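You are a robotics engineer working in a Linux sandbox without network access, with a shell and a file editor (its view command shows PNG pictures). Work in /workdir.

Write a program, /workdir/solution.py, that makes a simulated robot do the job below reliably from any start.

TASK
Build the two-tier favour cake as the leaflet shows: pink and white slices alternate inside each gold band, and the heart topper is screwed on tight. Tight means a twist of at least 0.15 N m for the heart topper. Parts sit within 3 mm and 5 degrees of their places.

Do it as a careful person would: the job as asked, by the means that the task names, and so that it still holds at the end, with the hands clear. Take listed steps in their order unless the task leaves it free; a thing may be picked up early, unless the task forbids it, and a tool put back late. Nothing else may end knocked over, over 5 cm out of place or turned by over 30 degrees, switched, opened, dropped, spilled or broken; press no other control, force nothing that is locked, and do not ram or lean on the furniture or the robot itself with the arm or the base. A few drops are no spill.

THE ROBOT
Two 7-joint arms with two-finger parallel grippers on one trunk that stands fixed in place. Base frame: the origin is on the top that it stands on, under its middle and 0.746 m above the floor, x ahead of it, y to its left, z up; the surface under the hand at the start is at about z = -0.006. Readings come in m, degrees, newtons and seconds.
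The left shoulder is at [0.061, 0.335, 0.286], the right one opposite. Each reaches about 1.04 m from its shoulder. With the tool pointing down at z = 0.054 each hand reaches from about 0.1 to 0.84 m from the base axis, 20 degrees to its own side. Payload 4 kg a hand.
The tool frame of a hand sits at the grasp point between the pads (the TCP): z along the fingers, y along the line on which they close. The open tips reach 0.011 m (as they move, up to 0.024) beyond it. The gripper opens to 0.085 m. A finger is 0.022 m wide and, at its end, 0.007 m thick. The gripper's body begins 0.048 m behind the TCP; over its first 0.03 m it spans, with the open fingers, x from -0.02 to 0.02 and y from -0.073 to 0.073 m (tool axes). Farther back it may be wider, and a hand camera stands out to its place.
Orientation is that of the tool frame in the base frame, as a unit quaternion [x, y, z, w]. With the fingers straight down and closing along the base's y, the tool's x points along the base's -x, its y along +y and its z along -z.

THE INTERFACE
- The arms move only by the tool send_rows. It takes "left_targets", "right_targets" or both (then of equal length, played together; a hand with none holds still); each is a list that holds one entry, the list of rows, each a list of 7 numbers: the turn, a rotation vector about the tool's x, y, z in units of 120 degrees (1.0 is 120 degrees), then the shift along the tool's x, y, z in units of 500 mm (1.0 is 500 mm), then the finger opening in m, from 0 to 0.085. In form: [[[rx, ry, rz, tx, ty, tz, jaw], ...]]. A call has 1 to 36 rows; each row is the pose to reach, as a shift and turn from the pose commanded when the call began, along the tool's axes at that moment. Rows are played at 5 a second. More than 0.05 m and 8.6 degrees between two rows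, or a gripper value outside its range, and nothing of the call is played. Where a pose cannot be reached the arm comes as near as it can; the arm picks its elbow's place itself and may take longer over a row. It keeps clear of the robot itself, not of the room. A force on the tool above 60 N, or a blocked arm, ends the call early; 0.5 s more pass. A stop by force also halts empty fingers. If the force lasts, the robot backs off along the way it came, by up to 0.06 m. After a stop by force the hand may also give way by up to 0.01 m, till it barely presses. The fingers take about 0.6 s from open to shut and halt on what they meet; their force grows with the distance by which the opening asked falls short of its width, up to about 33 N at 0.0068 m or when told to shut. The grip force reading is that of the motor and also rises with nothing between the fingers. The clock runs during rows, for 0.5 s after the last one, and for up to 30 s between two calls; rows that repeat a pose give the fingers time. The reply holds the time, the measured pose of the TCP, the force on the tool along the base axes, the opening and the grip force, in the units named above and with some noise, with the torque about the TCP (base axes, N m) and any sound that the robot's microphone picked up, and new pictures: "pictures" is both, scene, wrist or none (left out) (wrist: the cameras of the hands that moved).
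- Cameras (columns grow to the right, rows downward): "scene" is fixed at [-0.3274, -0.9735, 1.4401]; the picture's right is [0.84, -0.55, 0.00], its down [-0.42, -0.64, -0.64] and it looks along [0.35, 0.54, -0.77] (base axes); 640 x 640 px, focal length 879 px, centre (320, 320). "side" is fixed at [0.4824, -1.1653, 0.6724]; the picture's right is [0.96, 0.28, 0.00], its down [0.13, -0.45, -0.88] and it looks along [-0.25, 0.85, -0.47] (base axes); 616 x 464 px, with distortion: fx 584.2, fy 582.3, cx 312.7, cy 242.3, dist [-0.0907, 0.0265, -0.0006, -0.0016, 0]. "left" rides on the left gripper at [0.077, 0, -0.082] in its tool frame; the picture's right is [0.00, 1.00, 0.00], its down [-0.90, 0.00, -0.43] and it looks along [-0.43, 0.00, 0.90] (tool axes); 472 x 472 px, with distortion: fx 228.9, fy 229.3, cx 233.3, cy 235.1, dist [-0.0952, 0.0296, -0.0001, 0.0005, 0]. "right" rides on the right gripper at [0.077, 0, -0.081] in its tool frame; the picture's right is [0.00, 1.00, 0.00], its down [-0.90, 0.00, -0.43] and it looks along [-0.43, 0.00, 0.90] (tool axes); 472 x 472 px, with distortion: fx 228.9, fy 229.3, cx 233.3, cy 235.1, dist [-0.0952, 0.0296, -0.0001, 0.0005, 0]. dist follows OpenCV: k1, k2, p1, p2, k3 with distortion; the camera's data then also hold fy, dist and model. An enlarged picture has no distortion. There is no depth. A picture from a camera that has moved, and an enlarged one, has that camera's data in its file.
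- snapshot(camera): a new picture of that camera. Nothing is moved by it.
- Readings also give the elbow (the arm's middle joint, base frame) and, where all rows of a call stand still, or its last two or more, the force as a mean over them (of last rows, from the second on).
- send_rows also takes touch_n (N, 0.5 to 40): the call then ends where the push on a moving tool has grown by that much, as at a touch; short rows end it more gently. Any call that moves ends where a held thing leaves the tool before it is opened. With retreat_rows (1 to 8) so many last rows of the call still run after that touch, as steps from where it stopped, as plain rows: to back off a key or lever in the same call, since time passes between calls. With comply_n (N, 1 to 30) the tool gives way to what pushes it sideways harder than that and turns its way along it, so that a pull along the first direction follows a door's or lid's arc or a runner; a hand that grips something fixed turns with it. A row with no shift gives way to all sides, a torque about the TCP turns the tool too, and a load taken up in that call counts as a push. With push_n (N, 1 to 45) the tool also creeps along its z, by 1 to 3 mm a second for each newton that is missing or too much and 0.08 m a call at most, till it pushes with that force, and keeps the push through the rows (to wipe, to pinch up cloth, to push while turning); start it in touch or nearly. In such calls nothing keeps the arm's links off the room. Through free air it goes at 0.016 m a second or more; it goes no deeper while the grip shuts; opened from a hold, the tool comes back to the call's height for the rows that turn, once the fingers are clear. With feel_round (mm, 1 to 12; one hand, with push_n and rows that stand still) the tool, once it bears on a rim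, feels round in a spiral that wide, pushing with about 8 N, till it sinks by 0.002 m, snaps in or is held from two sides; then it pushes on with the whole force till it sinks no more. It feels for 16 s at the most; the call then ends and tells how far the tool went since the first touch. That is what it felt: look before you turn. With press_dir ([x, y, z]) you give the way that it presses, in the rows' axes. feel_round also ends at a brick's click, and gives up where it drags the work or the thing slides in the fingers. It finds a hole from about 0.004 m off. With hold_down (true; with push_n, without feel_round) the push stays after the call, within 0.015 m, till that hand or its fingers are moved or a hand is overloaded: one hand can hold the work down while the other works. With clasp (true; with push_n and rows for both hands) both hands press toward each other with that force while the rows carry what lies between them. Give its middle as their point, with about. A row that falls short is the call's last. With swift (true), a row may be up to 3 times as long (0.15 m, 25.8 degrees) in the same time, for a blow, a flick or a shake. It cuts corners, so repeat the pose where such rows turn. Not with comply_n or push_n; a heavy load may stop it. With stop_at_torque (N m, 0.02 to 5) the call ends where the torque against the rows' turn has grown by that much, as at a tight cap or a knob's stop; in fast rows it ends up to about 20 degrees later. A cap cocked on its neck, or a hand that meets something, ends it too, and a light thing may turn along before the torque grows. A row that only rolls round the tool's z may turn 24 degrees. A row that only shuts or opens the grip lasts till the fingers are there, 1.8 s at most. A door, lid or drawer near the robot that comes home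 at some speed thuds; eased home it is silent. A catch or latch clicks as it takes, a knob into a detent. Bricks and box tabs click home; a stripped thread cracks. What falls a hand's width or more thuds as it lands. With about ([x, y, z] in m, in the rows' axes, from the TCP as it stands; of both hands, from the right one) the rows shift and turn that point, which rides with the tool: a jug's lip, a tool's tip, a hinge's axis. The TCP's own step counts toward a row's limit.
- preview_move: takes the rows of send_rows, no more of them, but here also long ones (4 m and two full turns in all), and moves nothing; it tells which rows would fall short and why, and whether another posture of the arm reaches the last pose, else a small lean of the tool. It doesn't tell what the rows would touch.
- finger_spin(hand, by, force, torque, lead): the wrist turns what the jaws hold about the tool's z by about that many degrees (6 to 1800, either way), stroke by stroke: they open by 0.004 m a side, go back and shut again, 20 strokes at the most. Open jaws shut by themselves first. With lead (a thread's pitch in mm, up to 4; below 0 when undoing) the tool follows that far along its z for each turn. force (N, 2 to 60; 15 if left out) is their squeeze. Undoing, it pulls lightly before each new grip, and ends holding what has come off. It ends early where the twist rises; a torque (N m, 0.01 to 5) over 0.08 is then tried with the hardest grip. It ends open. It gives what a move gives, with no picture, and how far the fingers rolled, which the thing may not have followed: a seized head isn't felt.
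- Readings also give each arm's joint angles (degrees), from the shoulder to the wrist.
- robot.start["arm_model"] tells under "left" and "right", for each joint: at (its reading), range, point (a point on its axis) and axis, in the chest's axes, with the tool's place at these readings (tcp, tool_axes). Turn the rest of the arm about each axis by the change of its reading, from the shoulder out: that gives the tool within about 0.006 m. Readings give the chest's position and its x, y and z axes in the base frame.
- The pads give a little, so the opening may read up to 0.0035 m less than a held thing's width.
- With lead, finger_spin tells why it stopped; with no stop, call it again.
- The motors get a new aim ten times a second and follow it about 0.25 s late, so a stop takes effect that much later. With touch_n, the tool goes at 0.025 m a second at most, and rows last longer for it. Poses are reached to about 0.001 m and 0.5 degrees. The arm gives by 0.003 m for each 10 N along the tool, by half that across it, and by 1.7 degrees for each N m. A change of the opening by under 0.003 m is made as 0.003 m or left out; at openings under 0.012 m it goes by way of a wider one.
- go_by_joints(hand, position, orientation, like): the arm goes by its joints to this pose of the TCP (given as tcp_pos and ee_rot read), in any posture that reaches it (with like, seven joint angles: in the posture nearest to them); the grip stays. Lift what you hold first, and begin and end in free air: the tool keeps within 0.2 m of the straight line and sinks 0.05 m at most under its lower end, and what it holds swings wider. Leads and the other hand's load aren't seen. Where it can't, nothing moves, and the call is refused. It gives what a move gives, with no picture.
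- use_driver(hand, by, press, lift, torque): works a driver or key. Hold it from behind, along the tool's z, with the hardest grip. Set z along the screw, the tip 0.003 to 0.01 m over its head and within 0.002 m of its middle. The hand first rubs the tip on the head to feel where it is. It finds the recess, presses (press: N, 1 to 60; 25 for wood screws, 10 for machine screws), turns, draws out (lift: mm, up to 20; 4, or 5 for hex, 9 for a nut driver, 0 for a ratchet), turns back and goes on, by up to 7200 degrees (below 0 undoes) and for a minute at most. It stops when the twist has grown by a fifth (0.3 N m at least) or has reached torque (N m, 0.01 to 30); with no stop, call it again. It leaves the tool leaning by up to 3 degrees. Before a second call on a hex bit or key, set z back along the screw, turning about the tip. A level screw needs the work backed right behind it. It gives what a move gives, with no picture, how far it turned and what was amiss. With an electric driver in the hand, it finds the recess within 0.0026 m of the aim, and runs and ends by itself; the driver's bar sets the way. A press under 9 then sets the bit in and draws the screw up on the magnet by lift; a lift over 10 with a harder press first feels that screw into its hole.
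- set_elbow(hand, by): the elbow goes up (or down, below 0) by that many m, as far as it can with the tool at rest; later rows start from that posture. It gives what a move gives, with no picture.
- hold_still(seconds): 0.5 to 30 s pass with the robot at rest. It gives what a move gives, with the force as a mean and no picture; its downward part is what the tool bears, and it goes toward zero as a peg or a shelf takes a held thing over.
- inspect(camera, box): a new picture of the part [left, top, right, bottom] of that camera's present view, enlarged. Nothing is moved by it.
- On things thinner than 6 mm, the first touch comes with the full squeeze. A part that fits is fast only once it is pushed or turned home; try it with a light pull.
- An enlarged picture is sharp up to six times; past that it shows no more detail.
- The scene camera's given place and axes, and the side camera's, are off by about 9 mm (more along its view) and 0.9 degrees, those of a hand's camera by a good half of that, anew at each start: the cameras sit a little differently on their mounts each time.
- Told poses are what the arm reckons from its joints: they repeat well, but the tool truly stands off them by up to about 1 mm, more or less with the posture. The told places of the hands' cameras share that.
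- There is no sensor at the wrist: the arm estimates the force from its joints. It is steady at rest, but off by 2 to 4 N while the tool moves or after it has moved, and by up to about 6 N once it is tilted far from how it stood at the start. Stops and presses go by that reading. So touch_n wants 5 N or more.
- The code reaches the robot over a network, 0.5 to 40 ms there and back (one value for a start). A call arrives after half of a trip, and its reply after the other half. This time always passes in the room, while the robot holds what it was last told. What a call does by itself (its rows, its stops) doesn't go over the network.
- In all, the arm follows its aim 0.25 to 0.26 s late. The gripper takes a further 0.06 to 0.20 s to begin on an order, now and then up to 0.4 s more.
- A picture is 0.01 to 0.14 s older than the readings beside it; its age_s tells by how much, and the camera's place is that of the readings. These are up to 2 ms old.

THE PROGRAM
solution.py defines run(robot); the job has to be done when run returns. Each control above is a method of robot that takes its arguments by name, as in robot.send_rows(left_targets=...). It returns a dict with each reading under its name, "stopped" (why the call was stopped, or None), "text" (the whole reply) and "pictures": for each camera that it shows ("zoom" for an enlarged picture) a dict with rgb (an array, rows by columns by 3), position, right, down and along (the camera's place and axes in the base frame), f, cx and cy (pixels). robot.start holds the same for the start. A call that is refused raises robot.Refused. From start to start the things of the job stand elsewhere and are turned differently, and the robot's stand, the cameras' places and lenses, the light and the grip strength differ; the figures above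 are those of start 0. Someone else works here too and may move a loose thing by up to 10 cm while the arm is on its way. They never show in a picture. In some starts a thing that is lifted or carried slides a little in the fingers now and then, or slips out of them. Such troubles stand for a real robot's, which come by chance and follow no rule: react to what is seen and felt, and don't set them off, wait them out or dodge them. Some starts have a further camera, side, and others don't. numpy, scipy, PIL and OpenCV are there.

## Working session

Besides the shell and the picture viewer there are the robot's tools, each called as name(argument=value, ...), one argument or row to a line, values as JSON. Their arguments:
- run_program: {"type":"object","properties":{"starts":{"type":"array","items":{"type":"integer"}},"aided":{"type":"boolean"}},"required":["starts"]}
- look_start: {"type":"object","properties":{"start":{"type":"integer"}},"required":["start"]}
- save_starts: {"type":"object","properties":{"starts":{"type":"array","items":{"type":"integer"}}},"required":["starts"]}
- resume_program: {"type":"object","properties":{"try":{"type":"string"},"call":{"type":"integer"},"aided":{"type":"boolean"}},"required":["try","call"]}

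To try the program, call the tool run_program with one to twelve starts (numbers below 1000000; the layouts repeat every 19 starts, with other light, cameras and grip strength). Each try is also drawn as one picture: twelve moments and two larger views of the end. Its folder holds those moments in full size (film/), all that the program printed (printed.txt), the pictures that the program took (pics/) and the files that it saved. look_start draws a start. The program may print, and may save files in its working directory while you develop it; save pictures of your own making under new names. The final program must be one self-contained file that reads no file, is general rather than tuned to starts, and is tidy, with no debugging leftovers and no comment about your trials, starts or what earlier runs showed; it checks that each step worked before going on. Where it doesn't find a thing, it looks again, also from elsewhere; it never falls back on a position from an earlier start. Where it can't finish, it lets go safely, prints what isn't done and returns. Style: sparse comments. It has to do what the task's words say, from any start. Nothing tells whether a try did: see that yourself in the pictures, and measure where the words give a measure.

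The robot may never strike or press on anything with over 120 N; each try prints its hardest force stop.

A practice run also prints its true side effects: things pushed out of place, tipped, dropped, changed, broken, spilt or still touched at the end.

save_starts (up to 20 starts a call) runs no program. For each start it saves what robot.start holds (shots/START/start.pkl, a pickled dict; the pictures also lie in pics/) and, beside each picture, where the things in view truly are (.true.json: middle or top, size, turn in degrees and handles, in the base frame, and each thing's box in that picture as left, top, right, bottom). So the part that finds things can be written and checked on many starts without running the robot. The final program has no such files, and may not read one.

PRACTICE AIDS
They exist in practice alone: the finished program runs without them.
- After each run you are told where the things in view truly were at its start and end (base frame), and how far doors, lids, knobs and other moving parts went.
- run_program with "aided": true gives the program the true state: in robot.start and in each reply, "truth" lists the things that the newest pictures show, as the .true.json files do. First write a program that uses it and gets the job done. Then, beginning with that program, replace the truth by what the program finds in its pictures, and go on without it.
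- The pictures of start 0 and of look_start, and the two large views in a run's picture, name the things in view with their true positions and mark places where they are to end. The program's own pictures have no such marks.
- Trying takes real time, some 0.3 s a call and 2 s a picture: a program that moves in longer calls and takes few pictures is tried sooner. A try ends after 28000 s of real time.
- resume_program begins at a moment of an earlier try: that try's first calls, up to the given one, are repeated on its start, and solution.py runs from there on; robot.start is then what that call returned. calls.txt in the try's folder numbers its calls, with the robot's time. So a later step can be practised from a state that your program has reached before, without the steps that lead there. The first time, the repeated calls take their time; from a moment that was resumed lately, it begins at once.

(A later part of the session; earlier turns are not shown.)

```bash
cd /workdir/dev; cat src/a_geometry.py src/b_vision.py | head -c 29000
```

```text
"""Builds the two-tier favour cake, guided by the two hand cameras."""
from collections import Counter
from contextlib import suppress
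from dataclasses import dataclass, replace
from functools import cache
from itertools import islice, product

import cv2
import numpy as np
from scipy import ndimage
from scipy.optimize import linear_sum_assignment
from scipy.spatial.transform import Rotation

MM = 0.001
DEG = np.pi / 180
UP = np.array([0.0, 0.0, 1.0])


# ---------------------------------------------------------------- poses

def pose(p=(0, 0, 0), rot=(0, 0, 0)):
    T = np.eye(4)
    T[:3, :3] = Rotation.from_rotvec(rot).as_matrix()
    T[:3, 3] = p
    return T


def shift(x=0.0, y=0.0, z=0.0):
    return pose((x, y, z))


def spin(angle):
    return pose(rot=(0, 0, angle))


def inv(T):
    out = np.eye(4)
    out[:3, :3] = T[:3, :3].T
    out[:3, 3] = -T[:3, :3].T @ T[:3, 3]
    return out


def apply(T, points):
    return np.asarray(points) @ T[:3, :3].T + T[:3, 3]


def rotvec(T):
    return Rotation.from_matrix(T[:3, :3]).as_rotvec()


def heading(T):
    return np.arctan2(T[1, 0], T[0, 0])


def lean(T):
    return np.arccos(np.clip(T[2, 2], -1, 1))


def wrap(angle, period=2 * np.pi):
    return (angle + period / 2) % period - period / 2


def apart(A, B):
    return np.linalg.norm(A[:2, 3] - B[:2, 3])


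def unit(v):
    return v / np.linalg.norm(v, axis=-1, keepdims=True)


def circle(radius, count):
    a = np.arange(count) * 2 * np.pi / count
    return radius * np.stack([np.cos(a), np.sin(a)], 1)


def at_height(xy, z):
    return np.c_[xy, np.full(len(xy), z)]


# ---------------------------------------------------------------- shapes

TOP, SIDE, FOOT, STRIPE = range(4)


class Shape:
    """Convex blocks, for hiding and clearance, and the edges that a camera sees of them."""

    def __init__(self):
        self.blocks = []
        self.cloud = np.zeros((0, 3))
        self.edges = np.zeros((0, 13))  # point, tangent, the two faces' normals, sort
        self.barrels = []

    def block(self, polygon, z0, z1, frame=np.eye(4)):
        polygon = np.asarray(polygon, float)
        side = np.roll(polygon, -1, 0) - polygon
        normals = at_height(unit(np.c_[side[:, 1], -side[:, 0]]), 0)
        offsets = np.r_[(normals[:, :2] * polygon).sum(1), z1, -z0]
        turned = np.vstack([normals, UP, -UP]) @ frame[:3, :3].T
        self.blocks.append(np.c_[turned, -offsets - turned @ frame[:3, 3]])
        levels = np.linspace(z0, z1, 2 + int((z1 - z0) / (12 * MM)))
        outline = np.vstack([polygon, (polygon + side / 2)[np.linalg.norm(side, axis=1) > 15 * MM]])
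        self.cloud = np.vstack([self.cloud] + [apply(frame, at_height(outline, z)) for z in levels])
        return normals

    def box(self, x, y, z):
        self.block([(x[0], y[0]), (x[1], y[0]), (x[1], y[1]), (x[0], y[1])], *z)
        return self

    def add_edges(self, points, tangents, face_a, face_b, sort, frame=np.eye(4)):
        turned = [np.broadcast_to(v, points.shape) @ frame[:3, :3].T for v in (tangents, face_a, face_b)]
        rows = np.column_stack([apply(frame, points), *turned, np.full(len(points), sort)])
        self.edges = np.vstack([self.edges, rows])

    def rim(self, radius, z, sort, face=UP, hole=False):
        out = at_height(circle(-1.0 if hole else 1.0, int(20 + radius / MM)), 0)
        points = out * (-radius if hole else radius) + z * UP
        self.add_edges(points, np.cross(UP, out), face, out, sort)

    def prism(self, polygon, z0, z1, frame=np.eye(4), sorts=(TOP, FOOT), stripe=None):
        polygon = np.asarray(polygon, float)
        normals = self.block(polygon, z0, z1, frame)
        for a, b, out, before in zip(polygon, np.roll(polygon, -1, 0), normals, np.roll(normals, 1, 0)):
            count = max(2, int(np.linalg.norm(b - a) / (2.2 * MM)))
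            xy = a + (b - a) * (np.arange(count)[:, None] + 0.5) / count
            along = np.cross(UP, out)
            self.add_edges(at_height(xy, z1), along, UP, out, sorts[0], frame)
            self.add_edges(at_height(xy, z0), along, -UP, out, sorts[1], frame)
            if stripe:
                self.add_edges(at_height(xy[::2], stripe[0]) + 0.3 * MM * out, -along, out, out, STRIPE)
                self.add_edges(at_height(xy[1::2], stripe[1]), along, out, out, STRIPE)
            if out @ before < 0.7 and z1 - z0 > 10 * MM:
                points = np.r_[a, 0] + np.linspace(z0 + 2 * MM, z1 - 2 * MM, 10)[:, None] * UP
                self.add_edges(points, UP, out, before, SIDE, frame)
        return self

    def cylinder(self, radius, z0, z1, hole=0.0, foot=True, top=TOP):
        outer = circle(radius, 12 if radius < 20 * MM else 24 if hole else 32)
        if hole:
            inner = outer * (hole + 0.15 * MM) / radius
            for i in range(len(outer)):
                self.block([inner[i - 1], outer[i - 1], outer[i], inner[i]], z0, z1)
        else:
            self.block(outer, z0, z1)
        for r in {radius, hole} - {0.0}:
            self.rim(r, z1, top, UP, r == hole)
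            if foot:
                self.rim(r, z0, FOOT, -UP, r == hole)
        if z1 - z0 > 12 * MM and radius < 20 * MM:
            self.barrels.append((radius, z0, z1))
        self.cloud = np.unique(self.cloud, axis=0)
        return self

    def outline(self, eye):
        """The edges that face a camera at eye: points, tangents and sorts."""
        e = self.edges
        sight = unit(eye - e[:, :3])
        a, b = (sight * e[:, 6:9]).sum(1), (sight * e[:, 9:12]).sum(1)
        bore = (e[:, :2] * e[:, 9:11]).sum(1) < 0
        keep = np.maximum(a, b) > np.where(bore, 0, np.take([0.05, 0.08, 0.08, 0.08], e[:, 12].astype(int)))
        rows = [e[keep][:, [0, 1, 2, 3, 4, 5, 12]]]
        for radius, z0, z1 in self.barrels:
            distance = np.hypot(eye[0], eye[1])
            if distance > 1.5 * radius:
                for sign in (-1, 1):
                    angle = np.arctan2(eye[1], eye[0]) + sign * np.arccos(radius / distance)
                    line = np.tile([radius * np.cos(angle), radius * np.sin(angle), 0, 0, 0, 1, SIDE],
                                   (int((z1 - z0) / (3.5 * MM)), 1))
                    line[:, 2] = np.linspace(z0 + 2 * MM, z1 - 2 * MM, len(line))
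                    rows.append(line)
        rows = np.vstack(rows)
        return rows[:, :3], rows[:, 3:6], rows[:, 6]


class Solids:
    """Shapes at their poses, to test sight lines and clearance against."""

    def __init__(self, placed):
        blocks = [block @ inv(T) for shape, T in placed for block in shape.blocks]
        self.planes = np.vstack(blocks) if blocks else np.array([[0, 0, 1.0, 10.0]])
        self.first = np.cumsum([0] + [len(b) for b in blocks[:-1]])

    def distance(self, points):
        outside = points @ self.planes[:, :3].T + self.planes[:, 3]
        return np.maximum.reduceat(outside, self.first, axis=1).min(1)

    def hide(self, points, eye):
        sight = eye - points
        start = points + 1.5 * MM * unit(sight)
        outside = start @ self.planes[:, :3].T + self.planes[:, 3] + 0.2 * MM
        rate = sight @ self.planes[:, :3].T + 1e-12
        t = -outside / rate
        enter = np.maximum.reduceat(np.where(rate < 0, t, 0), self.first, axis=1)
        leave = np.minimum.reduceat(np.where(rate > 0, t, 1), self.first, axis=1)
        return (enter < leave).any(1)


@dataclass(eq=False)
class Kind:
    name: str
    shape: Shape
    height: float  # of the face that it is known by
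    radius: float  # of its footprint
    period: float  # the turn after which it looks the same; 0 if round


ROD_TOP = 153 * MM
ROSE_HEIGHT = 16 * MM


def slice_kind(name, outer, tip_width, half_angle, height, rose_at, rose_radius):
    angles = np.linspace(-half_angle, half_angle, 7)
    arc = outer * np.stack([np.cos(angles), np.sin(angles)], 1)
    polygon = np.vstack([(13 * MM, -tip_width / 2), arc, (13 * MM, tip_width / 2)]) - (rose_at, 0)
    shape = Shape().prism(polygon, 0, height, stripe=(0.62 * height, 0.8 * height))
    shape.block(circle(rose_radius + 0.2 * MM, 12), height, height + ROSE_HEIGHT)
    kind = Kind(name, shape, height, 0.85 * np.linalg.norm(polygon, axis=1).mean(), 2 * np.pi)
    kind.rose_at, kind.rose_radius = rose_at, rose_radius
    return kind


def pillar_kind(name, height):
    return Kind(name, Shape().cylinder(12 * MM, 0, height, hole=4.5 * MM), height, 12 * MM, 0)


def band_kind(name, inner, outer, height):
    return Kind(name, Shape().cylinder(outer, 0, height, hole=inner), height, (inner + outer) / 2, 0)


def topper_kind():
    half = np.array([(2, 21), (14, 32.5), (16.6, 36.3), (17.5, 40.5), (16.5, 44.5), (13.9, 47.4), (10.1, 48.9),
                     (6.2, 48.7)]) * MM
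    shape = Shape().cylinder(13.45 * MM, 0, 16 * MM)
    shape.prism(np.vstack([half, half[::-1] * (-1, 1)]), -2.9 * MM, 2.9 * MM, pose(rot=(np.pi / 2, 0, 0)),
                sorts=(SIDE, SIDE))
    shape.edges = shape.edges[(abs(shape.edges[:, 0]) > 6 * MM) | (shape.edges[:, 2] < 45 * MM)]
    return Kind("heart topper", shape, 48.5 * MM, 15 * MM, np.pi)


BOARD = Kind("cake board", Shape().cylinder(92 * MM, 0, 12 * MM, foot=False)
             .cylinder(80.6 * MM, 12 * MM, 16 * MM, foot=False)
             .cylinder(3.8 * MM, 16 * MM, ROD_TOP - 1 * MM, foot=False, top=FOOT), 16 * MM, 92 * MM, 0)
PLATE = Kind("tier plate", Shape().cylinder(62 * MM, 0, 5 * MM, foot=False)
             .cylinder(52.8 * MM, 5 * MM, 8 * MM, foot=False)
             .cylinder(12 * MM, 8 * MM, 23 * MM, hole=4.5 * MM, foot=False), 8 * MM, 62 * MM, 0)
LONG_PILLAR = pillar_kind("long pillar", 66 * MM)
SHORT_PILLAR = pillar_kind("short pillar", 36 * MM)
LARGE_BAND = band_kind("large band", 81.7 * MM, 84.5 * MM, 20 * MM)
SMALL_BAND = band_kind("small band", 53.8 * MM, 56.6 * MM, 18 * MM)
LARGE_SLICE = slice_kind("large slice", 79.5 * MM, 9.9 * MM, 22.2 * DEG, 42 * MM, 53.5 * MM, 11 * MM)
SMALL_SLICE = slice_kind("small slice", 51.5 * MM, 14.2 * MM, 29.55 * DEG, 32 * MM, 34.8 * MM, 9.4 * MM)
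TOPPER = topper_kind()
SLICES = (LARGE_SLICE, SMALL_SLICE)
BANDS = (LARGE_BAND, SMALL_BAND)
PILLARS = (LONG_PILLAR, SHORT_PILLAR)
KINDS = (BOARD, PLATE, *BANDS, *SLICES, *PILLARS, TOPPER)


@dataclass(eq=False)
class Part:
    kind: Kind
    T: np.ndarray
    colour: str = ""
    match: float = 0.0
    in_hand: bool = False

    def __str__(self):
        return f"{self.colour} {self.kind.name}".strip()

    def lies(self):
        return lean(self.T) > 10 * DEG


def resting(kind, down):
    """The pose, about the origin, in which a part lies on the table with that direction of its own pointing down."""
    T = pose(rot=Rotation.align_vectors([-UP], [unit(np.array(down, float))])[0].as_rotvec())
    cloud = apply(T, kind.shape.cloud)
    return shift(*-cloud[:, :2].mean(0), -cloud[:, 2].min()) @ T


def ways_to_lie(kind):
    if kind in SLICES:
        return [resting(kind, down) for down in (*kind.shape.blocks[0][[0, 7], :3], (1, 0, 0))]
    if kind is TOPPER:
        return [resting(kind, (np.sin(roll * DEG), np.cos(roll * DEG), tip))
                for roll, tip in ((0, 0), (0, 0.3), (22, 0.1), (-22, 0.1), (45, 0), (-45, 0), (75, -0.1), (-75, -0.1))]
    return [resting(kind, (1, 0, 0))] if kind in PILLARS else []


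def tip_reach(opening):
    return np.sqrt((57.1 * MM) ** 2 - (opening / 2 - 5 * MM) ** 2) - 32.4 * MM


@cache
def hand_shape(opening, spare=0.0, wrist=True):
    """The hand in the tool frame; without the wrist, just what its own camera sees of it."""
    shape, tip, y = Shape(), tip_reach(opening) / MM, opening / MM / 2
    boxes = [((-20, 20), (-40, 40), (-80, -48))]
    for s in (-1, 1):
        boxes += [((-11, 11), (s * y, s * (y + 7.2)), (tip - 40, tip)),
                  ((-11, 11), (s * y, s * (y + 14.5)), (tip - 40, tip - 6.5)),
                  ((-14, 14), (s * min(y, 20), s * (y + 30)), (tip - 52, tip - 35)),
                  ((-20, 20), (s * min(y, 20), s * min(y + 53, 76)), (-80, tip - 50))]
    if wrist:
        boxes += [((-55, 97), (-28, 28), (-115, -82)), ((-40, 40), (-42, 42), (-115, -80)),
                  ((-55, 85), (-56, 56), (-330, -115))]
    for box in boxes:
        shape.box(*(np.sort(box) * MM + (-spare, spare)))
    return shape


# ---------------------------------------------------------------- seeing

class View:
    """A picture of a hand camera, aimed by that hand's calibration."""

    def __init__(self, picture, mount, eye, opening):
        self.image = cv2.GaussianBlur(picture["rgb"].astype(np.float32), (0, 0), 0.8) + 12
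        self.size = np.array(self.image.shape[1::-1])
        self.focal = np.array([picture["f"], picture.get("fy", picture["f"])])
        self.centre = np.array([picture["cx"], picture["cy"]]) - 0.5
        self.dist = picture.get("dist", np.zeros(5))
        self.tool = camera_pose(picture) @ inv(mount)
        self.gripper = (hand_shape(round(opening, 3), 1.3 * MM, wrist=False), self.tool)
        self.aim(mount @ eye)

    def aim(self, mount):
        self.T = self.tool @ mount
        self.eye = self.T[:3, 3]

    def project(self, points):
        q = (points - self.eye) @ self.T[:3, :3]
        x, y = q[:, :2].T / np.maximum(q[:, 2], 1e-3)
        k1, k2, p1, p2, k3 = self.dist
        r = x * x + y * y
        gain = 1 + r * (k1 + r * (k2 + r * k3))
        bent = [x * gain + 2 * p1 * x * y + p2 * (r + 2 * x * x), y * gain + p1 * (r + 2 * y * y) + 2 * p2 * x * y]
        return np.stack(bent, 1) * self.focal + self.centre

    def within(self, uv, margin=4):
        return ((uv > margin) & (uv < self.size - 1 - margin)).all(-1)

    def sample(self, uv):
        uv = np.clip(uv, -10, 5000).astype(np.float32)
        return cv2.remap(self.image, uv[..., 0], uv[..., 1], cv2.INTER_LINEAR, borderMode=cv2.BORDER_REPLICATE)

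    def solids(self, parts):
        return Solids([self.gripper] + [(p.kind.shape, p.T) for p in parts])

    def sees(self, points, solids):
        return self.within(self.project(points)) & ~solids.hide(points, self.eye)

    def colours(self, points):
        return np.log(self.sample(self.project(points)[None])[0])

    def colour(self, points):
        return np.median(self.colours(points), axis=0)

    def scale(self, point):
        return self.focal[0] / max((point - self.eye) @ self.T[:3, 2], 0.03)

    def nearest_edges(self, uv, normal, reach, falling):
        """Offset and strength of the likeliest edge along each normal; falling marks the colours that should drop."""
        steps = np.arange(-reach - 1.5, reach + 1.6, 0.5)
        line = uv[:, None] + normal[:, None] * steps[:, None]
        across = normal[:, None, ::-1] * (-1, 1)
        profile = np.mean([self.sample(line + k * across) for k in (-1.5, 0, 1.5)], axis=0)
        change = profile[:, 2:] - profile[:, :-2]
        slope, steps = np.linalg.norm(change, axis=2), steps[1:-1]
        peak = (slope[:, 1:-1] >= slope[:, :-2]) & (slope[:, 1:-1] > slope[:, 2:])
        wrong_way = (change * falling[:, None]).sum(2) > 0.25 * slope
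        strength = slope / profile[:, 1:-1].mean(2)
        merit = (np.minimum(strength, 0.12) * np.where(wrong_way, 0.3, 1) * np.exp(-(steps / reach) ** 2))[:, 1:-1] * peak
        best, row = merit.argmax(1) + 1, np.arange(len(uv))
        a, b, c = slope[row, best - 1], slope[row, best], slope[row, best + 1]
        offset = steps[best] + np.clip(0.25 * (a - c) / np.minimum(a - 2 * b + c, -1e-9), -0.3, 0.3)
        return offset, strength[row, best] * (merit.max(1) > 0) * np.where(wrong_way[row, best], 0.6, 1)


def camera_pose(picture):
    axes = np.array([picture["right"], picture["down"], picture["along"]]).T
    return pose(picture["position"], Rotation.from_matrix(axes).as_rotvec())


class Edges:
    """Where a view shows the edges of a part, searched within reach of where they should be."""

    def __init__(self, view, part, solids, reach):
        self.view, self.part = view, part
        local, tangents, sort = part.kind.shape.outline(apply(inv(part.T), view.eye))
        points = apply(part.T, local)
        seen = view.sees(points, solids)
        self.shown = seen[sort != FOOT].mean() if (sort != FOOT).any() else 0.0
        self.local, points, self.sort = local[seen], points[seen], sort[seen]
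        self.target, self.normal = np.zeros((2, 0, 2))
        self.weight, self.hit, self.merit = np.zeros((3, 0))
        if not seen.any():
            return
        uv = view.project(points)
        along = view.project(points + 1e-4 * tangents[seen] @ part.T[:3, :3].T) - uv
        self.normal = unit(along[:, ::-1] * (-1, 1) + 1e-12)
        scale = view.scale(points.mean(0))
        pixels = np.clip(reach * scale, 1.5, 40)
        lit = np.linalg.norm(apply(part.T, part.kind.height * UP) - view.tool[:3, 3]) > 50 * MM
        falling = np.c_[lit * (self.sort == TOP), {"white": 1, "pink": -1}.get(part.colour, 0) * (self.sort == STRIPE),
                        np.zeros(len(uv))]
        offset, strength = view.nearest_edges(uv, self.normal, pixels, falling)
        self.target = uv + offset[:, None] * self.normal
        noise = 0.4 + 0.1 * MM * scale
        self.weight = (np.clip(strength / 0.06, 0, 1) ** 2 / (1 + (3 * offset / pixels) ** 2) ** 2
                       * np.where(self.sort == FOOT, 1 if part.in_hand else 0.3, 1) / noise ** 2)
        self.merit = np.clip(strength / 0.05, 0, 1) / (1 + (offset / (0.7 + 0.15 * MM * scale)) ** 2)
        self.hit = (abs(offset) < 0.6 + 0.25 * MM * scale) & (strength > 0.025)

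    def equations(self, T):
        """World points, how each edge's pixel moves with its point, and the pixel errors."""
        points = apply(T, self.local)
        uv = self.view.project(points)
        rate = [((self.view.project(points + 1e-5 * axis) - uv) * self.normal).sum(1) / 1e-5 for axis in np.eye(3)]
        return points, np.stack(rate, 1), ((self.target - uv) * self.normal).sum(1)


def motion_rows(points, rate, frame):
    """How the pixel errors change with a small shift and turn in that frame."""
    return np.c_[rate @ frame[:3, :3], np.cross(points - frame[:3, 3], rate) @ frame[:3, :3]]


def fit(views, parts, others, spread, reaches, frame=None, anchor=None):
    """Moves the parts together onto their edges; returns the share of edges met and the share in view.

    spread is how far they may shift (mm) and turn (degrees) along the axes of frame."""
    frame = shift(*parts[0].T[:3, 3]) if frame is None else frame
    spread = np.maximum(np.array(spread) * np.repeat([MM, DEG], 3), 1e-7)
    before = [p.T for p in parts] if anchor is None else [anchor]
    away = inv(frame) @ parts[0].T @ inv(before[0]) @ frame
    x = np.r_[away[:3, 3], rotvec(away)]
    for reach in reaches:
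        found = []
        for view in views:
            solids = view.solids(others + parts)
            found += [Edges(view, p, solids, reach * MM) for p in parts]
        H, g = np.diag(spread ** -2.0), -x / spread ** 2
        for edges in found:
            points, rate, error = edges.equations(edges.part.T)
            J = motion_rows(points, rate, frame @ shift(*x[:3]))
            H += J.T @ (J * edges.weight[:, None])
            g += J.T @ (edges.weight * error)
        x += np.linalg.solve(H, g)
        for p, T in zip(parts, before):
            p.T = frame @ pose(x[:3], x[3:]) @ inv(frame) @ T
    hits = np.concatenate([e.hit[e.sort != FOOT] for e in found])
    return hits.sum() / max(len(hits), 15), np.mean([e.shown for e in found])


def freedom(part, shift_mm, rise_mm, turn=6):
    """How a fit may move a part that rests on something level."""
    if part.lies():
        return shift_mm, shift_mm, 1.5, 6, 6, turn
    return shift_mm, shift_mm, rise_mm, 0, 0, turn if part.kind.period else 0


def table_colour(view, table):
    x, y = np.meshgrid(np.arange(0.08, 0.5, 0.012), np.arange(-0.5, 0.5, 0.012))
    points = at_height(np.c_[x.ravel(), y.ravel()], table)
    points = points[view.sees(points, view.solids([]))]
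    colours = view.colours(points)
    tint = colours - colours.mean(1, keepdims=True)
    grey = colours[np.linalg.norm(tint - np.median(tint, axis=0), axis=1) < 0.06]
    return np.percentile(grey, 35, axis=0) if len(grey) else np.median(colours, axis=0)


def colour_name(c):
    """Names a colour given in log units against the table's."""
    red, blue = c[0] - c[1], c[2] - c[1]
    if red > 0.55 and blue < 0.35 * red:
        return "red"
    if blue < -0.15 and red > 0.05 and red - blue > 0.27:
        return "gold"
    if red > 0.28 and blue > 0.1 * red:
        return "pink"
    return "white" if c.mean() > 0.04 else "grey"


def colour_of(view, part, table_shade):
    """The part's colour if it is one that its kind comes in, else None."""
    kind = part.kind

    def name(points):
        points = apply(part.T, points)
        points = points[view.sees(points, view.solids([]))]
        return colour_name(view.colour(points) - table_shade) if len(points) else None

    if kind in SLICES:
        top = kind.shape.edges[kind.shape.edges[:, 12] == TOP]
        face = view.colour(apply(part.T, top[:, :3] - 2.5 * MM * top[:, 9:12])) - table_shade
        rose = view.colour(apply(part.T, at_height(circle(4 * MM, 8), kind.height + 12 * MM))) - table_shade
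        if (face - rose).mean() < 0.2 or face[0] < 0:
            return None
        return "white" if rose[0] - rose[1] > face[0] - face[1] + 0.1 else "pink"
    if kind in PILLARS:
        wanted = "white" if kind is LONG_PILLAR else "pink"
        return wanted if name(at_height(circle(8.5 * MM, 16), kind.height)) == wanted else None
    if kind in BANDS:
        return "gold" if name(at_height(circle(kind.radius, 40), kind.height)) == "gold" else None
    if kind is TOPPER:
        return "red" if name(np.array([(x, 0, 42 * MM) for x in (-9 * MM, -5 * MM, 5 * MM, 9 * MM)])) == "red" else None
    return "white" if name(at_height(circle(0.7 * kind.radius, 24), kind.height)) == "white" else None


CELL = 1.5 * MM


def guesses(view, kind, table, table_shade):
    """Poses at which the view suggests an upright part of that kind."""
    ahead = view.eye[:2] + 0.25 * view.eye[2] * unit(view.T[:2, 2] + 1e-9)
    span, pad = int(min(1.15 * view.eye[2], 0.42) / CELL), 70
    grid = np.stack(np.mgrid[-span:span, -span:span], -1) * CELL + ahead

    def level(height):
        """The view laid flat at that height, as red, green and blue against the table's, and where it holds."""
        uv = view.project(at_height(grid.reshape(-1, 2), table + height)).reshape(grid.shape)
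        flat = cv2.GaussianBlur(np.log(view.sample(uv)), (0, 0), 0.6) - table_shade.astype(np.float32)
        return *flat.transpose(2, 0, 1), view.within(uv).astype(np.float32)

    def gold(height):
        red, green, blue, valid = level(height)
        return np.pad(np.clip((green - blue) / 0.4, 0, 1) * np.clip(red / 0.3 + 1, 0, 1) * valid, pad)

    def correlate(image, offsets, weights=1.0):
        total = np.zeros(grid.shape[:2], np.float32)
        for (i, j), w in zip(np.round(offsets / CELL).astype(int) + pad, np.broadcast_to(weights, len(offsets))):
            total += np.float32(w) * image[i:i + 2 * span, j:j + 2 * span]
        return total / len(offsets)

    angles = np.arange(0, kind.period, 7.5 * DEG) if kind in SLICES else np.zeros(1)
    if kind in BANDS:
        rim = gold(kind.height)
        scores = [correlate(rim, circle(kind.radius, 60)) - 0.5 * correlate(rim, circle(kind.radius - 15 * MM, 30))]
    elif kind is TOPPER:
        red, green, blue, valid = level(39 * MM)
        heart = np.pad(np.clip((red - np.maximum(green, blue) - 0.3) / 0.5, 0, 1) * (red > -0.8) * valid, pad)
        scores = [0.6 * correlate(heart, circle(2 * MM, 6)) + 0.6 * correlate(gold(14 * MM), circle(9 * MM, 12)) - 0.1]
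    else:
        red, _, _, valid = level(kind.height)
        gradient = np.stack(np.gradient(red))
        gradient *= valid / np.maximum(np.hypot(*gradient), 0.04)
        gx, gy = np.pad(gradient[0], pad), np.pad(gradient[1], pad)
        e = kind.shape.edges
        e = e[(e[:, 12] == TOP) & (abs(e[:, 2] - kind.height) < 5 * MM)]
        e = e[::max(1, len(e) // 30)]
        scores = [correlate(gx, e[:, :2] @ turn, -(e[:, 9:11] @ turn)[:, 0])
                  + correlate(gy, e[:, :2] @ turn, -(e[:, 9:11] @ turn)[:, 1])
                  for turn in (spin(a)[:2, :2].T for a in angles)]
    scores = np.array(scores)
    best = scores.max(0) * (grid[..., 0] > -0.02) * (grid[..., 0] < 0.66)
    peaks = np.argwhere((best == ndimage.maximum_filter(best, 15)) & (best > (0.3 if kind.radius > 0.05 else 0.55)))
    peaks = sorted(peaks, key=lambda ij: -best[tuple(ij)])[:16 if kind in SLICES + PILLARS else 3]
    return [shift(*grid[i, j], table) @ spin(angles[scores[:, i, j].argmax()] + extra)
            for i, j in peaks for extra in np.arange(8 if kind is TOPPER else 1) * np.pi / 8]


def overlap(a, b):
    """Whether two parts would fill the same space."""
    lower, upper = sorted((a, b), key=lambda p: p.T[2, 3])
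    small, large = sorted((a, b), key=lambda p: p.kind.radius)
    if a.lies() or b.lies():
        return Solids([(large.kind.shape, large.T)]).distance(apply(small.T, small.kind.shape.cloud)).min() < -5 * MM
    if upper.T[2, 3] - lower.T[2, 3] > max(lower.kind.height - 5 * MM, 10 * MM):
        return False
    if small.kind in BANDS:
        return a.kind is b.kind or large.kind not in BANDS and 10 * MM < apart(a.T, b.T) < large.kind.radius
    if large.kind in BANDS and apart(a.T, b.T) + 0.6 * small.kind.radius < large.kind.radius:
        return False
    return apart(a.T, b.T) < large.kind.radius + 0.3 * small.kind.radius


def detect(view, table, kinds=KINDS, known=(), rise=0.7, least=0.75):
    """The upright parts that the view shows on the table, beside the known ones."""
    table_shade = table_colour(view, table)
    known, found = list(known), []
    for kind in kinds:
        for T in guesses(view, kind, table, table_shade):
            part = Part(kind, T)
            part.colour = "gold" if kind in BANDS else colour_of(view, part, table_shade)
            if not part.colour or any(overlap(part, p) for p in known):
                continue
            part.match, shown = fit([view], [part], known, freedom(part, 4, rise, 15), (5, 4, 3, 2.5, 2, 1.5))
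            part.colour = colour_of(view, part, table_shade)
            if part.colour and part.match > least and shown > 0.55 and abs(part.T[2, 3] - table) < 3 * rise * MM + 2 * MM:
                found.append(part)
    kept = []
    for part in sorted(found, key=lambda p: -p.match - 2 * p.kind.radius):
        if not any(overlap(part, p) for p in kept):
            kept.append(part)
    return kept


def tinted(colour, c):
    """How well colours, in log units against the table's, suit a part of that colour; 1 or more is well."""
    red, green, blue = np.moveaxis(c, -1, 0)
    if colour == "white":
        return np.minimum(red, blue) / 0.08
    return np.minimum((red - green) / 0.2, (blue - green) / 0.03) if colour == "pink" else (red - blue) / 0.45


def detect_lying(view, table, kind, colour, known, area):
    """The best fit of a toppled part within that area, beside the known ones."""
    table_shade, solids, rests = table_colour(view, table), view.solids(known), ways_to_lie(kind)
    log = np.log(view.image)
    gx, gy = np.gradient(log, axis=1), np.gradient(log, axis=0)
    slopes = np.array([np.linalg.norm(gx * np.cos(a) + gy * np.sin(a), axis=2) for a in np.arange(8) * np.pi / 8])
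    edgy = np.clip((slopes - np.roll(slopes, 4, 0)) / 0.04, 0, 1) * (slopes > 0.88 * slopes.max(0))
    edgy = ndimage.gaussian_filter(ndimage.maximum_filter(edgy, (1, 3, 3)), (0, 0.8, 0.8))
    edgy -= 0.5 * edgy.mean(0)

    spots = at_height(np.mgrid[0:0.62:0.003, -0.7:0.7:0.003].reshape(2, -1).T, table + 15 * MM)
    spots = spots[view.within(view.project(spots), 10) & (np.linalg.norm(spots - view.eye, axis=1) < 1.6 * view.eye[2])]
    u, v = np.round(view.project(spots)).astype(int).T
    spots = spots[ndimage.maximum_filter(tinted(colour, log - table_shade), 5)[v, u] > 1]
    spots = spots[np.array([cv2.pointPolygonTest(area, xy, True) > -0.12 for xy in spots[:, :2].tolist()], bool)]
    tiles, trials = spots[:, :2] // 0.045 @ (100, 1), []
    for tile in (spots[tiles == number] for number in np.unique(tiles)):
        tile, scored = tile[view.sees(tile, solids)], []
        for rest, turn in product(rests if len(tile) > 8 else (), np.arange(36) * 10 * DEG):
            T = shift(*tile[:, :2].mean(0), table) @ spin(turn) @ rest
            points, tangents, _ = kind.shape.outline(apply(inv(T), view.eye))
            uv = view.project(apply(T, points))
            du, dv = (view.project(apply(T, points + 1e-4 * tangents)) - uv).T
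            facing = np.round(np.arctan2(-du, dv) * 8 / np.pi).astype(int) % 8
            moves = view.project(tile) - view.project(tile.mean(0)[None])
            u, v = np.moveaxis(np.clip(np.round(uv + moves[:, None]), 0, v
```

```bash
cd /workdir/dev; cat src/a_geometry.py src/b_vision.py | tail -c +28800; cat src/c_arm.py src/d_plan.py
```

```text
und(np.arctan2(-du, dv) * 8 / np.pi).astype(int) % 8
            moves = view.project(tile) - view.project(tile.mean(0)[None])
            u, v = np.moveaxis(np.clip(np.round(uv + moves[:, None]), 0, view.size - 1).astype(int), -1, 0)
            scores = edgy[facing, v, u].mean(1)
            scored.append((scores.max(), shift(*tile[scores.argmax()] - tile.mean(0)) @ T))
        trials += sorted(scored, key=lambda s: -s[0])[:6]
    found = []
    for _, T in sorted(trials, key=lambda s: -s[0])[:24]:
        part = Part(kind, T, colour)
        part.match, shown = fit([view], [part], known, freedom(part, 4, 1, 15), (5, 4, 3, 2.5, 2, 1.5))
        cloud = apply(part.T, kind.shape.cloud)
        suits = tinted(colour, view.colours((cloud + cloud.mean(0)) / 2) - table_shade) > 1
        if part.match > 0.72 and shown > 0.5 and suits.mean() > 0.4 and not any(overlap(part, p) for p in known):
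            found.append(part)
    return sorted(found, key=lambda p: -p.match)[:1]


def agreed_parts(views, table):
    """What several views show alike, once the camera's unknown offset across the tool is taken out."""
    seen = [(v.tool[:2, :2], p) for v in views for p in detect(v, table, rise=6, least=0.55)]
    if not seen:
        return [], np.zeros(3)
    turns, xy = np.array([t for t, _ in seen]), np.array([p.T[:2, 3] for _, p in seen])
    alike = np.array([[str(p) == str(q) for _, q in seen] for _, p in seen])

    def closeness(offset):
        moved = xy + turns @ offset
        return alike * np.exp(-((moved - moved[:, None]) ** 2).sum(2) / (9 * MM) ** 2)

    offset = max(np.mgrid[-24:25, -24:25].reshape(2, -1).T * MM, key=lambda o: closeness(o).sum())
    near, parts = closeness(offset), []
    for i in np.argsort(-near.sum(1)):
        part = seen[i][1]
        part.T[:2, 3] = near[i] @ (xy + turns @ offset) / near[i].sum()
        if near[i].sum() > 1.3 and not any(overlap(part, p) for p in parts):
            parts.append(part)
    return parts, np.r_[offset, 0]


def calibrate(views, mount, table):
    """The camera's true seat on its hand, the table's height and the parts on it, adjusted together."""
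    parts, offset = agreed_parts(views, table)
    first_part, first_view = 7, 7 + 3 * len(parts)
    spread = np.r_[[6 * MM] * 3, [0.6 * DEG] * 3, 10 * MM, np.tile([20 * MM, 20 * MM, 20 * DEG], len(parts)),
                   np.tile([0.35 * MM] * 3 + [0.05 * DEG] * 3, len(views))]
    x = np.r_[offset @ mount[:3, :3], 0, 0, 0, table, np.zeros(len(spread) - 7)]
    mean = np.r_[np.zeros(6), x[6:]]
    before, tools = [shift(*p.T[:2, 3]) @ spin(heading(p.T)) for p in parts], [v.tool for v in views]
    for reach in (10, 10, 8, 8, 6, 5, 4, 3, 2.5, 2, 2, 1.5, 1.5, 1.5):
        for part, T, (dx, dy, turn) in zip(parts, before, x[first_part:first_view].reshape(-1, 3)):
            part.T = shift(dx, dy, x[6]) @ T @ spin(turn)
        H, g, hits = np.diag(spread ** -2.0), (mean - x) / spread ** 2, []
        for i, (view, slack) in enumerate(zip(views, x[first_view:].reshape(-1, 6))):
            view.tool = tools[i] @ pose(slack[:3], slack[3:])
            view.aim(mount @ pose(x[:3], x[3:6]))
            solids = view.solids(parts)
            for j, part in enumerate(parts):
                edges = Edges(view, part, solids, reach * MM)
                points, rate, error = edges.equations(part.T)
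                J, k, n = np.zeros((len(points), len(x))), first_part + 3 * j, first_view + 6 * i
                J[:, :6] = -motion_rows(points, rate, view.T)
                J[:, [k, k + 1, 6, k + 2]] = motion_rows(points, rate, shift(*part.T[:3, 3]))[:, [0, 1, 2, 5]]
                J[:, n:n + 6] = -motion_rows(points, rate, view.tool)
                H += J.T @ (J * edges.weight[:, None])
                g += J.T @ (edges.weight * error)
                hits += list(edges.hit[edges.sort == TOP])
        x += np.linalg.solve(H, g)
    return pose(x[:3], x[3:6]), x[6], parts, sum(hits) / max(len(hits), 500)


SLIDES = [pose((x * MM, 0, z * MM), (0, pitch * DEG, roll * DEG))
          for (x, z), pitch, roll in product(((0, 0), (4, 0), (-4, 0), (0, 4), (0, -4)), (0, -6, 6), (0, -7, 7))]


def fit_held(view, part, others):
    """The part as it sits in the hand; it counts as having slid only if that explains the view clearly better."""
    def merit(p):
        merits = Edges(view, p, view.solids(others + [p]), 1 * MM).merit
        return merits.sum() / max(len(merits), 15)

    still = replace(part, in_hand=True)
    still.match, _ = fit([view], [still], others, (0.4, 0.4, 0.3, 0.1, 0.15, 0.4), (2.5, 2, 1.5, 1, 1), view.tool)
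    slides = SLIDES if part.kind in SLICES else SLIDES[::3]
    trials = [replace(still, T=view.tool @ slide @ inv(view.tool) @ part.T) for slide in slides]
    for trial in trials:
        fit([view], [trial], others, (1, 0.3, 1, 0.2, 1.5, 3), (6, 5, 4, 3), view.tool)
        trial.match, _ = fit([view], [trial], others, (1, 0.3, 1, 0.2, 1, 3), (3, 2.5, 2, 1.5, 1, 1), view.tool, part.T)
    return max(trials + [still], key=lambda p: merit(p) + 0.06 * (p is still))


# ---------------------------------------------------------------- arms

OPEN = 85 * MM
WRIST = (0, 0, -0.31)
UPPER_ARM = 0.421
REST_JOINTS = [-55, 12, -10, 95, 0, 73, 45]
TIGHTEST_FOLD = 0.26  # from the wrist to the shoulder
NO_FLIP = 0.35  # from the wrist to an elbow straight over the shoulder, where the arm may flip round


class Trouble(Exception):
    """A step that did not work."""


def tool_pose(point, facing, tilt=0.0):
    """Fingers down and the camera side toward facing; a tilt leans the wrist away from that side."""
    return shift(*point) @ spin(facing - np.pi) @ pose(rot=(0, np.pi + tilt, 0))


def from_above(tool):
    return tool[2, 2] < -0.52 and abs(tool[2, 1]) < 0.3


def raised(T, by):
    return shift(z=by) @ T


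def between(A, B, step, turn=8 * DEG):
    """Poses on the straight way from A to B, without A."""
    D = inv(A) @ B
    count = int(max(np.linalg.norm(D[:3, 3]) / step, np.linalg.norm(rotvec(D)) / turn)) + 1
    return [A @ pose(D[:3, 3] * k / count, rotvec(D) * k / count) for k in range(1, count + 1)]


class Arm:
    def __init__(self, robot, name):
        self.robot, self.name, self.side = robot, name, 1 if name == "left" else -1
        start, model = robot.start, robot.start["arm_model"][name]
        self.shoulder = np.add(model["point"][1], start["chest position"])
        self.note(start)
        self.aim = self.T
        self.lens = start["pictures"][name]
        tool = pose(self.T[:3, 3], Rotation.from_matrix(np.transpose(model["tool_axes"])).as_rotvec())
        self.mount = inv(tool) @ camera_pose(self.lens)
        self.eye, self.table, self.opening = np.eye(4), -6 * MM, OPEN
        self.rest = tool_pose((0.33, 0.6 * self.side, 0.3), 0)

    def note(self, reply):
        self.reply = reply
        self.T = pose(self.reading("tcp_pos"), Rotation.from_quat(self.reading("ee_rot")).as_rotvec())
        self.width = float(self.reading("grip_width"))

    def reading(self, name):
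        return np.array(self.reply[f"{self.name}_{name}"])

    def polar(self, T):
        """Distance and bearing of a tool pose from the shoulder, and the wrist's twist there."""
        x, y = T[:2, 3] - self.shoulder[:2]
        bearing = np.arctan2(y, x)
        near = -self.side * self.reading("joint angles")[6] * DEG if T is self.aim else 0.0
        return np.array([np.hypot(x, y), bearing, near + wrap(heading(T) - bearing - near)])

    def route(self, A, B, height):
        """Up from A, round the shoulder at that height without winding the wrist past its end, and down to B."""
        a, b = self.polar(A), self.polar(B)
        upright = [shift(z=-T[2, 3]) @ spin(-heading(T)) @ shift(*-T[:2, 3]) @ T for T in (A, B)]
        tilt = rotvec(inv(upright[0]) @ upright[1])
        z0, z1 = max(A[2, 3], height), max(B[2, 3], height)
        count = 2 + int(np.abs(b - a) @ (12, 6, 1.6))
        path = []
        for k in np.linspace(0, 1, count):
            radius, bearing, twist = a + k * (b - a)
            x, y = self.shoulder[:2] + radius * np.array([np.cos(bearing), np.sin(bearing)])
            T = shift(x, y, z0 + k * (z1 - z0)) @ spin(bearing + twist) @ upright[0] @ pose(rot=k * tilt)
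            out, across, z = apply(spin(-bearing), apply(T, WRIST) - self.shoulder)
            cramped = max(TIGHTEST_FOLD ** 2 - z ** 2, NO_FLIP ** 2 - (UPPER_ARM - z) ** 2) - across ** 2
            wider = max(np.sqrt(cramped) - out, 0) if cramped > 0 and 0 < k < 1 else 0
            path.append(shift(wider * np.cos(bearing), wider * np.sin(bearing)) @ T)
        return path + [B]

    def rows(self, start, path):
        rows, last = [], np.zeros(3)
        for D in (inv(start) @ T for T in path):
            turn = rotvec(D)
            last = min(turn, turn - 2 * np.pi * unit(turn + 1e-12), key=lambda t: np.linalg.norm(t - last))
            rows.append([float(v) for v in (*last / (120 * DEG), *D[:3, 3] / 0.5, self.opening)])
        return {f"{self.name}_targets": [rows]}

    def reaches(self, path):
        return "fall short" not in self.robot.preview_move(**self.rows(self.aim, path))["text"]

    def strain(self, T):
        """How awkward a tool pose is for this arm; 10 or more if it is out of the question."""
        wrist = apply(T, WRIST) - self.shoulder
        x, y, z = apply(T, ((0.097, 0, -0.082), (-0.055, 0, -0.082), (0, 0.076, -0.05), (0, -0.076, -0.05))).T
        excess = [(abs(self.polar(T)[2]) / DEG - 120) / 17,
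                  (TIGHTEST_FOLD + 0.01 - np.linalg.norm(wrist)) / 0.008,
                  (np.linalg.norm(wrist) - 0.6) / 0.035,
                  (NO_FLIP + 0.03 - np.linalg.norm(wrist - UPPER_ARM * UP)) / 0.03,
                  (-self.side * T[1, 3] - 0.02) / 0.12,
                  ((x - 0.35 * z - np.maximum(abs(y) - 0.3, 0)).max() - 0.46) / 0.035,  # the leaflet stands ahead
                  (0.095 - np.hypot(x - self.shoulder[0], abs(y) - abs(self.shoulder[1])).min()) / 0.005,
                  (0.12 - T[0, 3]) / 0.05]
        return (np.maximum(excess, 0) ** 2).sum()

    def flipped(self):
        return abs(self.reading("joint angles")[0] + self.side * self.polar(self.T)[1] / DEG) > 100

    def lift_elbow(self):
        """Brings the elbow back toward the upright plane through shoulder and wrist."""
        across = unit(np.cross(UP, apply(self.T, WRIST) - self.shoulder))
        if abs((self.reading("elbow") - self.shoulder) @ across) > 0.07:
            with suppress(self.robot.Refused):
                self.note(self.robot.set_elbow(hand=self.name, by=0.3))
                self.aim = self.T

    def unwind(self):
        """Goes to rest, and there into the plain posture."""
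        self.play(self.route(self.aim, self.rest, self.rest[2, 3]), step=0.03)
        with suppress(self.robot.Refused):
            self.note(self.robot.go_by_joints(hand=self.name, position=self.rest[:3, 3].tolist(), like=REST_JOINTS,
                                              orientation=Rotation.from_matrix(self.rest[:3, :3]).as_quat().tolist()))
            self.aim = self.T

    def play(self, path, step=0.04, turn=8 * DEG, rest=1, **options):
        """Follows the path; returns why it was stopped on the way, if it was."""
        poses = [T for A, B in zip([self.aim] + path, path) for T in between(A, B, step, turn)] + path[-1:] * rest
        while poses:
            far = [i for i, T in enumerate(poses) if np.linalg.norm(rotvec(inv(self.aim) @ T)) > 160 * DEG]
            count = min(far + [36, len(poses)])
            self.note(self.robot.send_rows(**self.rows(self.aim, poses[:count]), **options))
            if self.reply["stopped"]:
                self.aim = self.T
                return self.reply["stopped"]
            self.aim, poses = poses[count - 1], poses[count:]
        # The joints stick a little, so one reading is only partly trusted to show a lasting offset.
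        error = inv(self.aim) @ self.T
        self.aim = self.aim @ pose(0.4 * error[:3, 3], 0.4 * rotvec(error))
        return None

    def expect(self, goal, stop):
        if stop or np.linalg.norm(self.T[:3, 3] - goal[:3, 3]) > 6 * MM:
            self.aim = self.T
            raise Trouble(f"the {self.name} hand did not get there ({stop or 'out of reach'})")

    def move(self, *path, **options):
        self.expect(path[-1], self.play(list(path), **options))

    def ease(self, goal, step, force):
        """Goes there gently, and on after a touch as long as that gains way; tells how much is left."""
        left = np.inf
        for _ in range(5):
            if not self.play([goal], step=step, touch_n=force):
                return 0.0
            left, before = np.linalg.norm(self.T[:3, 3] - goal[:3, 3]), left
            if left < 2 * MM or left > before - 1 * MM:
                break
        return left

    def set_jaws(self, opening):
        self.opening = float(np.clip(opening, 0, OPEN))
        self.note(self.robot.send_rows(**self.rows(self.aim, [self.aim] * 2)))

    def view(self):
        return View(self.robot.snapshot(camera=self.name)["pictures"][self.name], self.mount, self.eye, self.width)

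    def zoom(self, *parts, margin=8 * MM):
        """An enlarged view that holds these parts."""
        wide = View(self.lens, self.mount, self.eye, self.width)
        wide.tool = self.T
        wide.aim(self.mount @ self.eye)
        points = np.vstack([apply(p.T, p.kind.shape.cloud) for p in parts])
        uv = np.clip(wide.project(points), 0, wide.size)
        half = min(max(np.ptp(uv, axis=0).max() / 2 + margin * wide.scale(points.mean(0)), 40), wide.size.min() / 2)
        middle = np.clip((uv.min(0) + uv.max(0)) / 2, half, wide.size - half)
        reply = self.robot.inspect(camera=self.name, box=[int(v) for v in (*middle - half, *middle + half)])
        return View(reply["pictures"]["zoom"], self.mount, self.eye, self.width)


# ---------------------------------------------------------------- grips

@dataclass
class Handle:
    """Where a kind of part is taken: its width there, how low the pads may go, and how far aside."""
    width: float
    floor: float
    tilts: tuple
    facings: tuple = (0,)
    aside: float = 0.0
    cost: float = 0.0


TILTS = (0, -10, 10, -18, 18, -27, 27, -36, 36, -45, 45, -54, 54, -72, 72, -90, 90)
ROSE_FACINGS = tuple(np.arange(16) * 22.5)
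HANDLES = {
    LARGE_SLICE: [Handle(18.6 * MM, 45 * MM, TILTS, ROSE_FACINGS)],
    SMALL_SLICE: [Handle(16 * MM, 35 * MM, TILTS, ROSE_FACINGS)],
    LONG_PILLAR: [Handle(23 * MM, 45 * MM, TILTS)],
    SHORT_PILLAR: [Handle(23 * MM, 15 * MM, TILTS)],
    PLATE: [Handle(23 * MM, 10.5 * MM, TILTS[:7])],
    LARGE_BAND: [Handle(2 * MM, 7.5 * MM, TILTS[:5], (0, 180), LARGE_BAND.radius)],
    SMALL_BAND: [Handle(2 * MM, 5 * MM, TILTS[:11], (0, 180), SMALL_BAND.radius)],
    TOPPER: [Handle(6 * MM, 26 * MM, TILTS, (0, 180)), Handle(34 * MM, 28 * MM, TILTS[1:], (90, 270), cost=1),
             Handle(26 * MM, 2.5 * MM, TILTS[11:], (45, 67, 90, 112, 135, 225, 247, 270, 292, 315))],
}
ROOM_TO_TAKE = 11 * MM
ROOM_TO_LEAVE = 5 * MM


@dataclass(eq=False)
class Grip:
    G: np.ndarray  # the tool in the part's frame
    width: float
    tilt: float
    cost: float


@cache
def grips(kind):
    """The hand tilts about the pad's lowest corner, which moves in under the handle as it does."""
    found = []
    for handle in HANDLES[kind]:
        for facing, tilt in product(np.radians(handle.facings), np.radians(handle.tilts)):
            corner, inward = np.sign(tilt) * 11 * MM, 11.5 * MM * abs(tilt)
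            if kind not in SLICES and 40 * DEG < abs(tilt):  # so that the tips clear the table when the part lies
                inward = min(inward, (20 - 22 * np.cos(tilt)) * MM)
            G = (tool_pose((0, handle.aside, handle.floor), facing) @ shift(x=np.sign(tilt) * inward - corner)
                 @ pose(rot=(0, tilt, 0)) @ shift(corner, 0, -tip_reach(handle.width)))
            cost = handle.cost + min((tilt / (25 * DEG)) ** 2, 4)
            if kind in SLICES:
                G = shift(x=3 * MM * np.cos(facing) ** 2 * max(1 - abs(tilt) / (30 * DEG), 0)) @ G
                cost += 2.5 * np.sin(facing) ** 2 + 0.5 * (np.cos(facing) < 0)
            found.append(Grip(G, handle.width, tilt, cost))
    return found


def cloud_of(parts):
    return np.vstack([np.zeros((0, 3))] + [apply(p.T, p.kind.shape.cloud) for p in parts])


def clearance(solids, T, cloud):
    """The gap between solids, held at pose T, and a cloud of points."""
    near = cloud[np.linalg.norm(cloud[:, :2] - T[:2, 3], axis=1) < 0.2]
    return solids.distance(apply(inv(T), near)).min() if len(near) else 1.0


@cache
def hand_solids(opening):
    return Solids([(hand_shape(opening), np.eye(4))])


def alike_poses(part):
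    """The poses that put a part in the very same space."""
    poses = [part.T]
    if part.kind in PILLARS and part.lies():
        poses.append(part.T @ pose((0, 0, part.kind.height), (np.pi, 0, 0)))
    return poses if part.kind.period else [T @ spin(a) for T in poses for a in np.arange(24) * 15 * DEG]


@dataclass
class Plan:
    cost: float
    arm: Arm
    grip: Grip
    part: Part
    start: np.ndarray
    goal: np.ndarray
```

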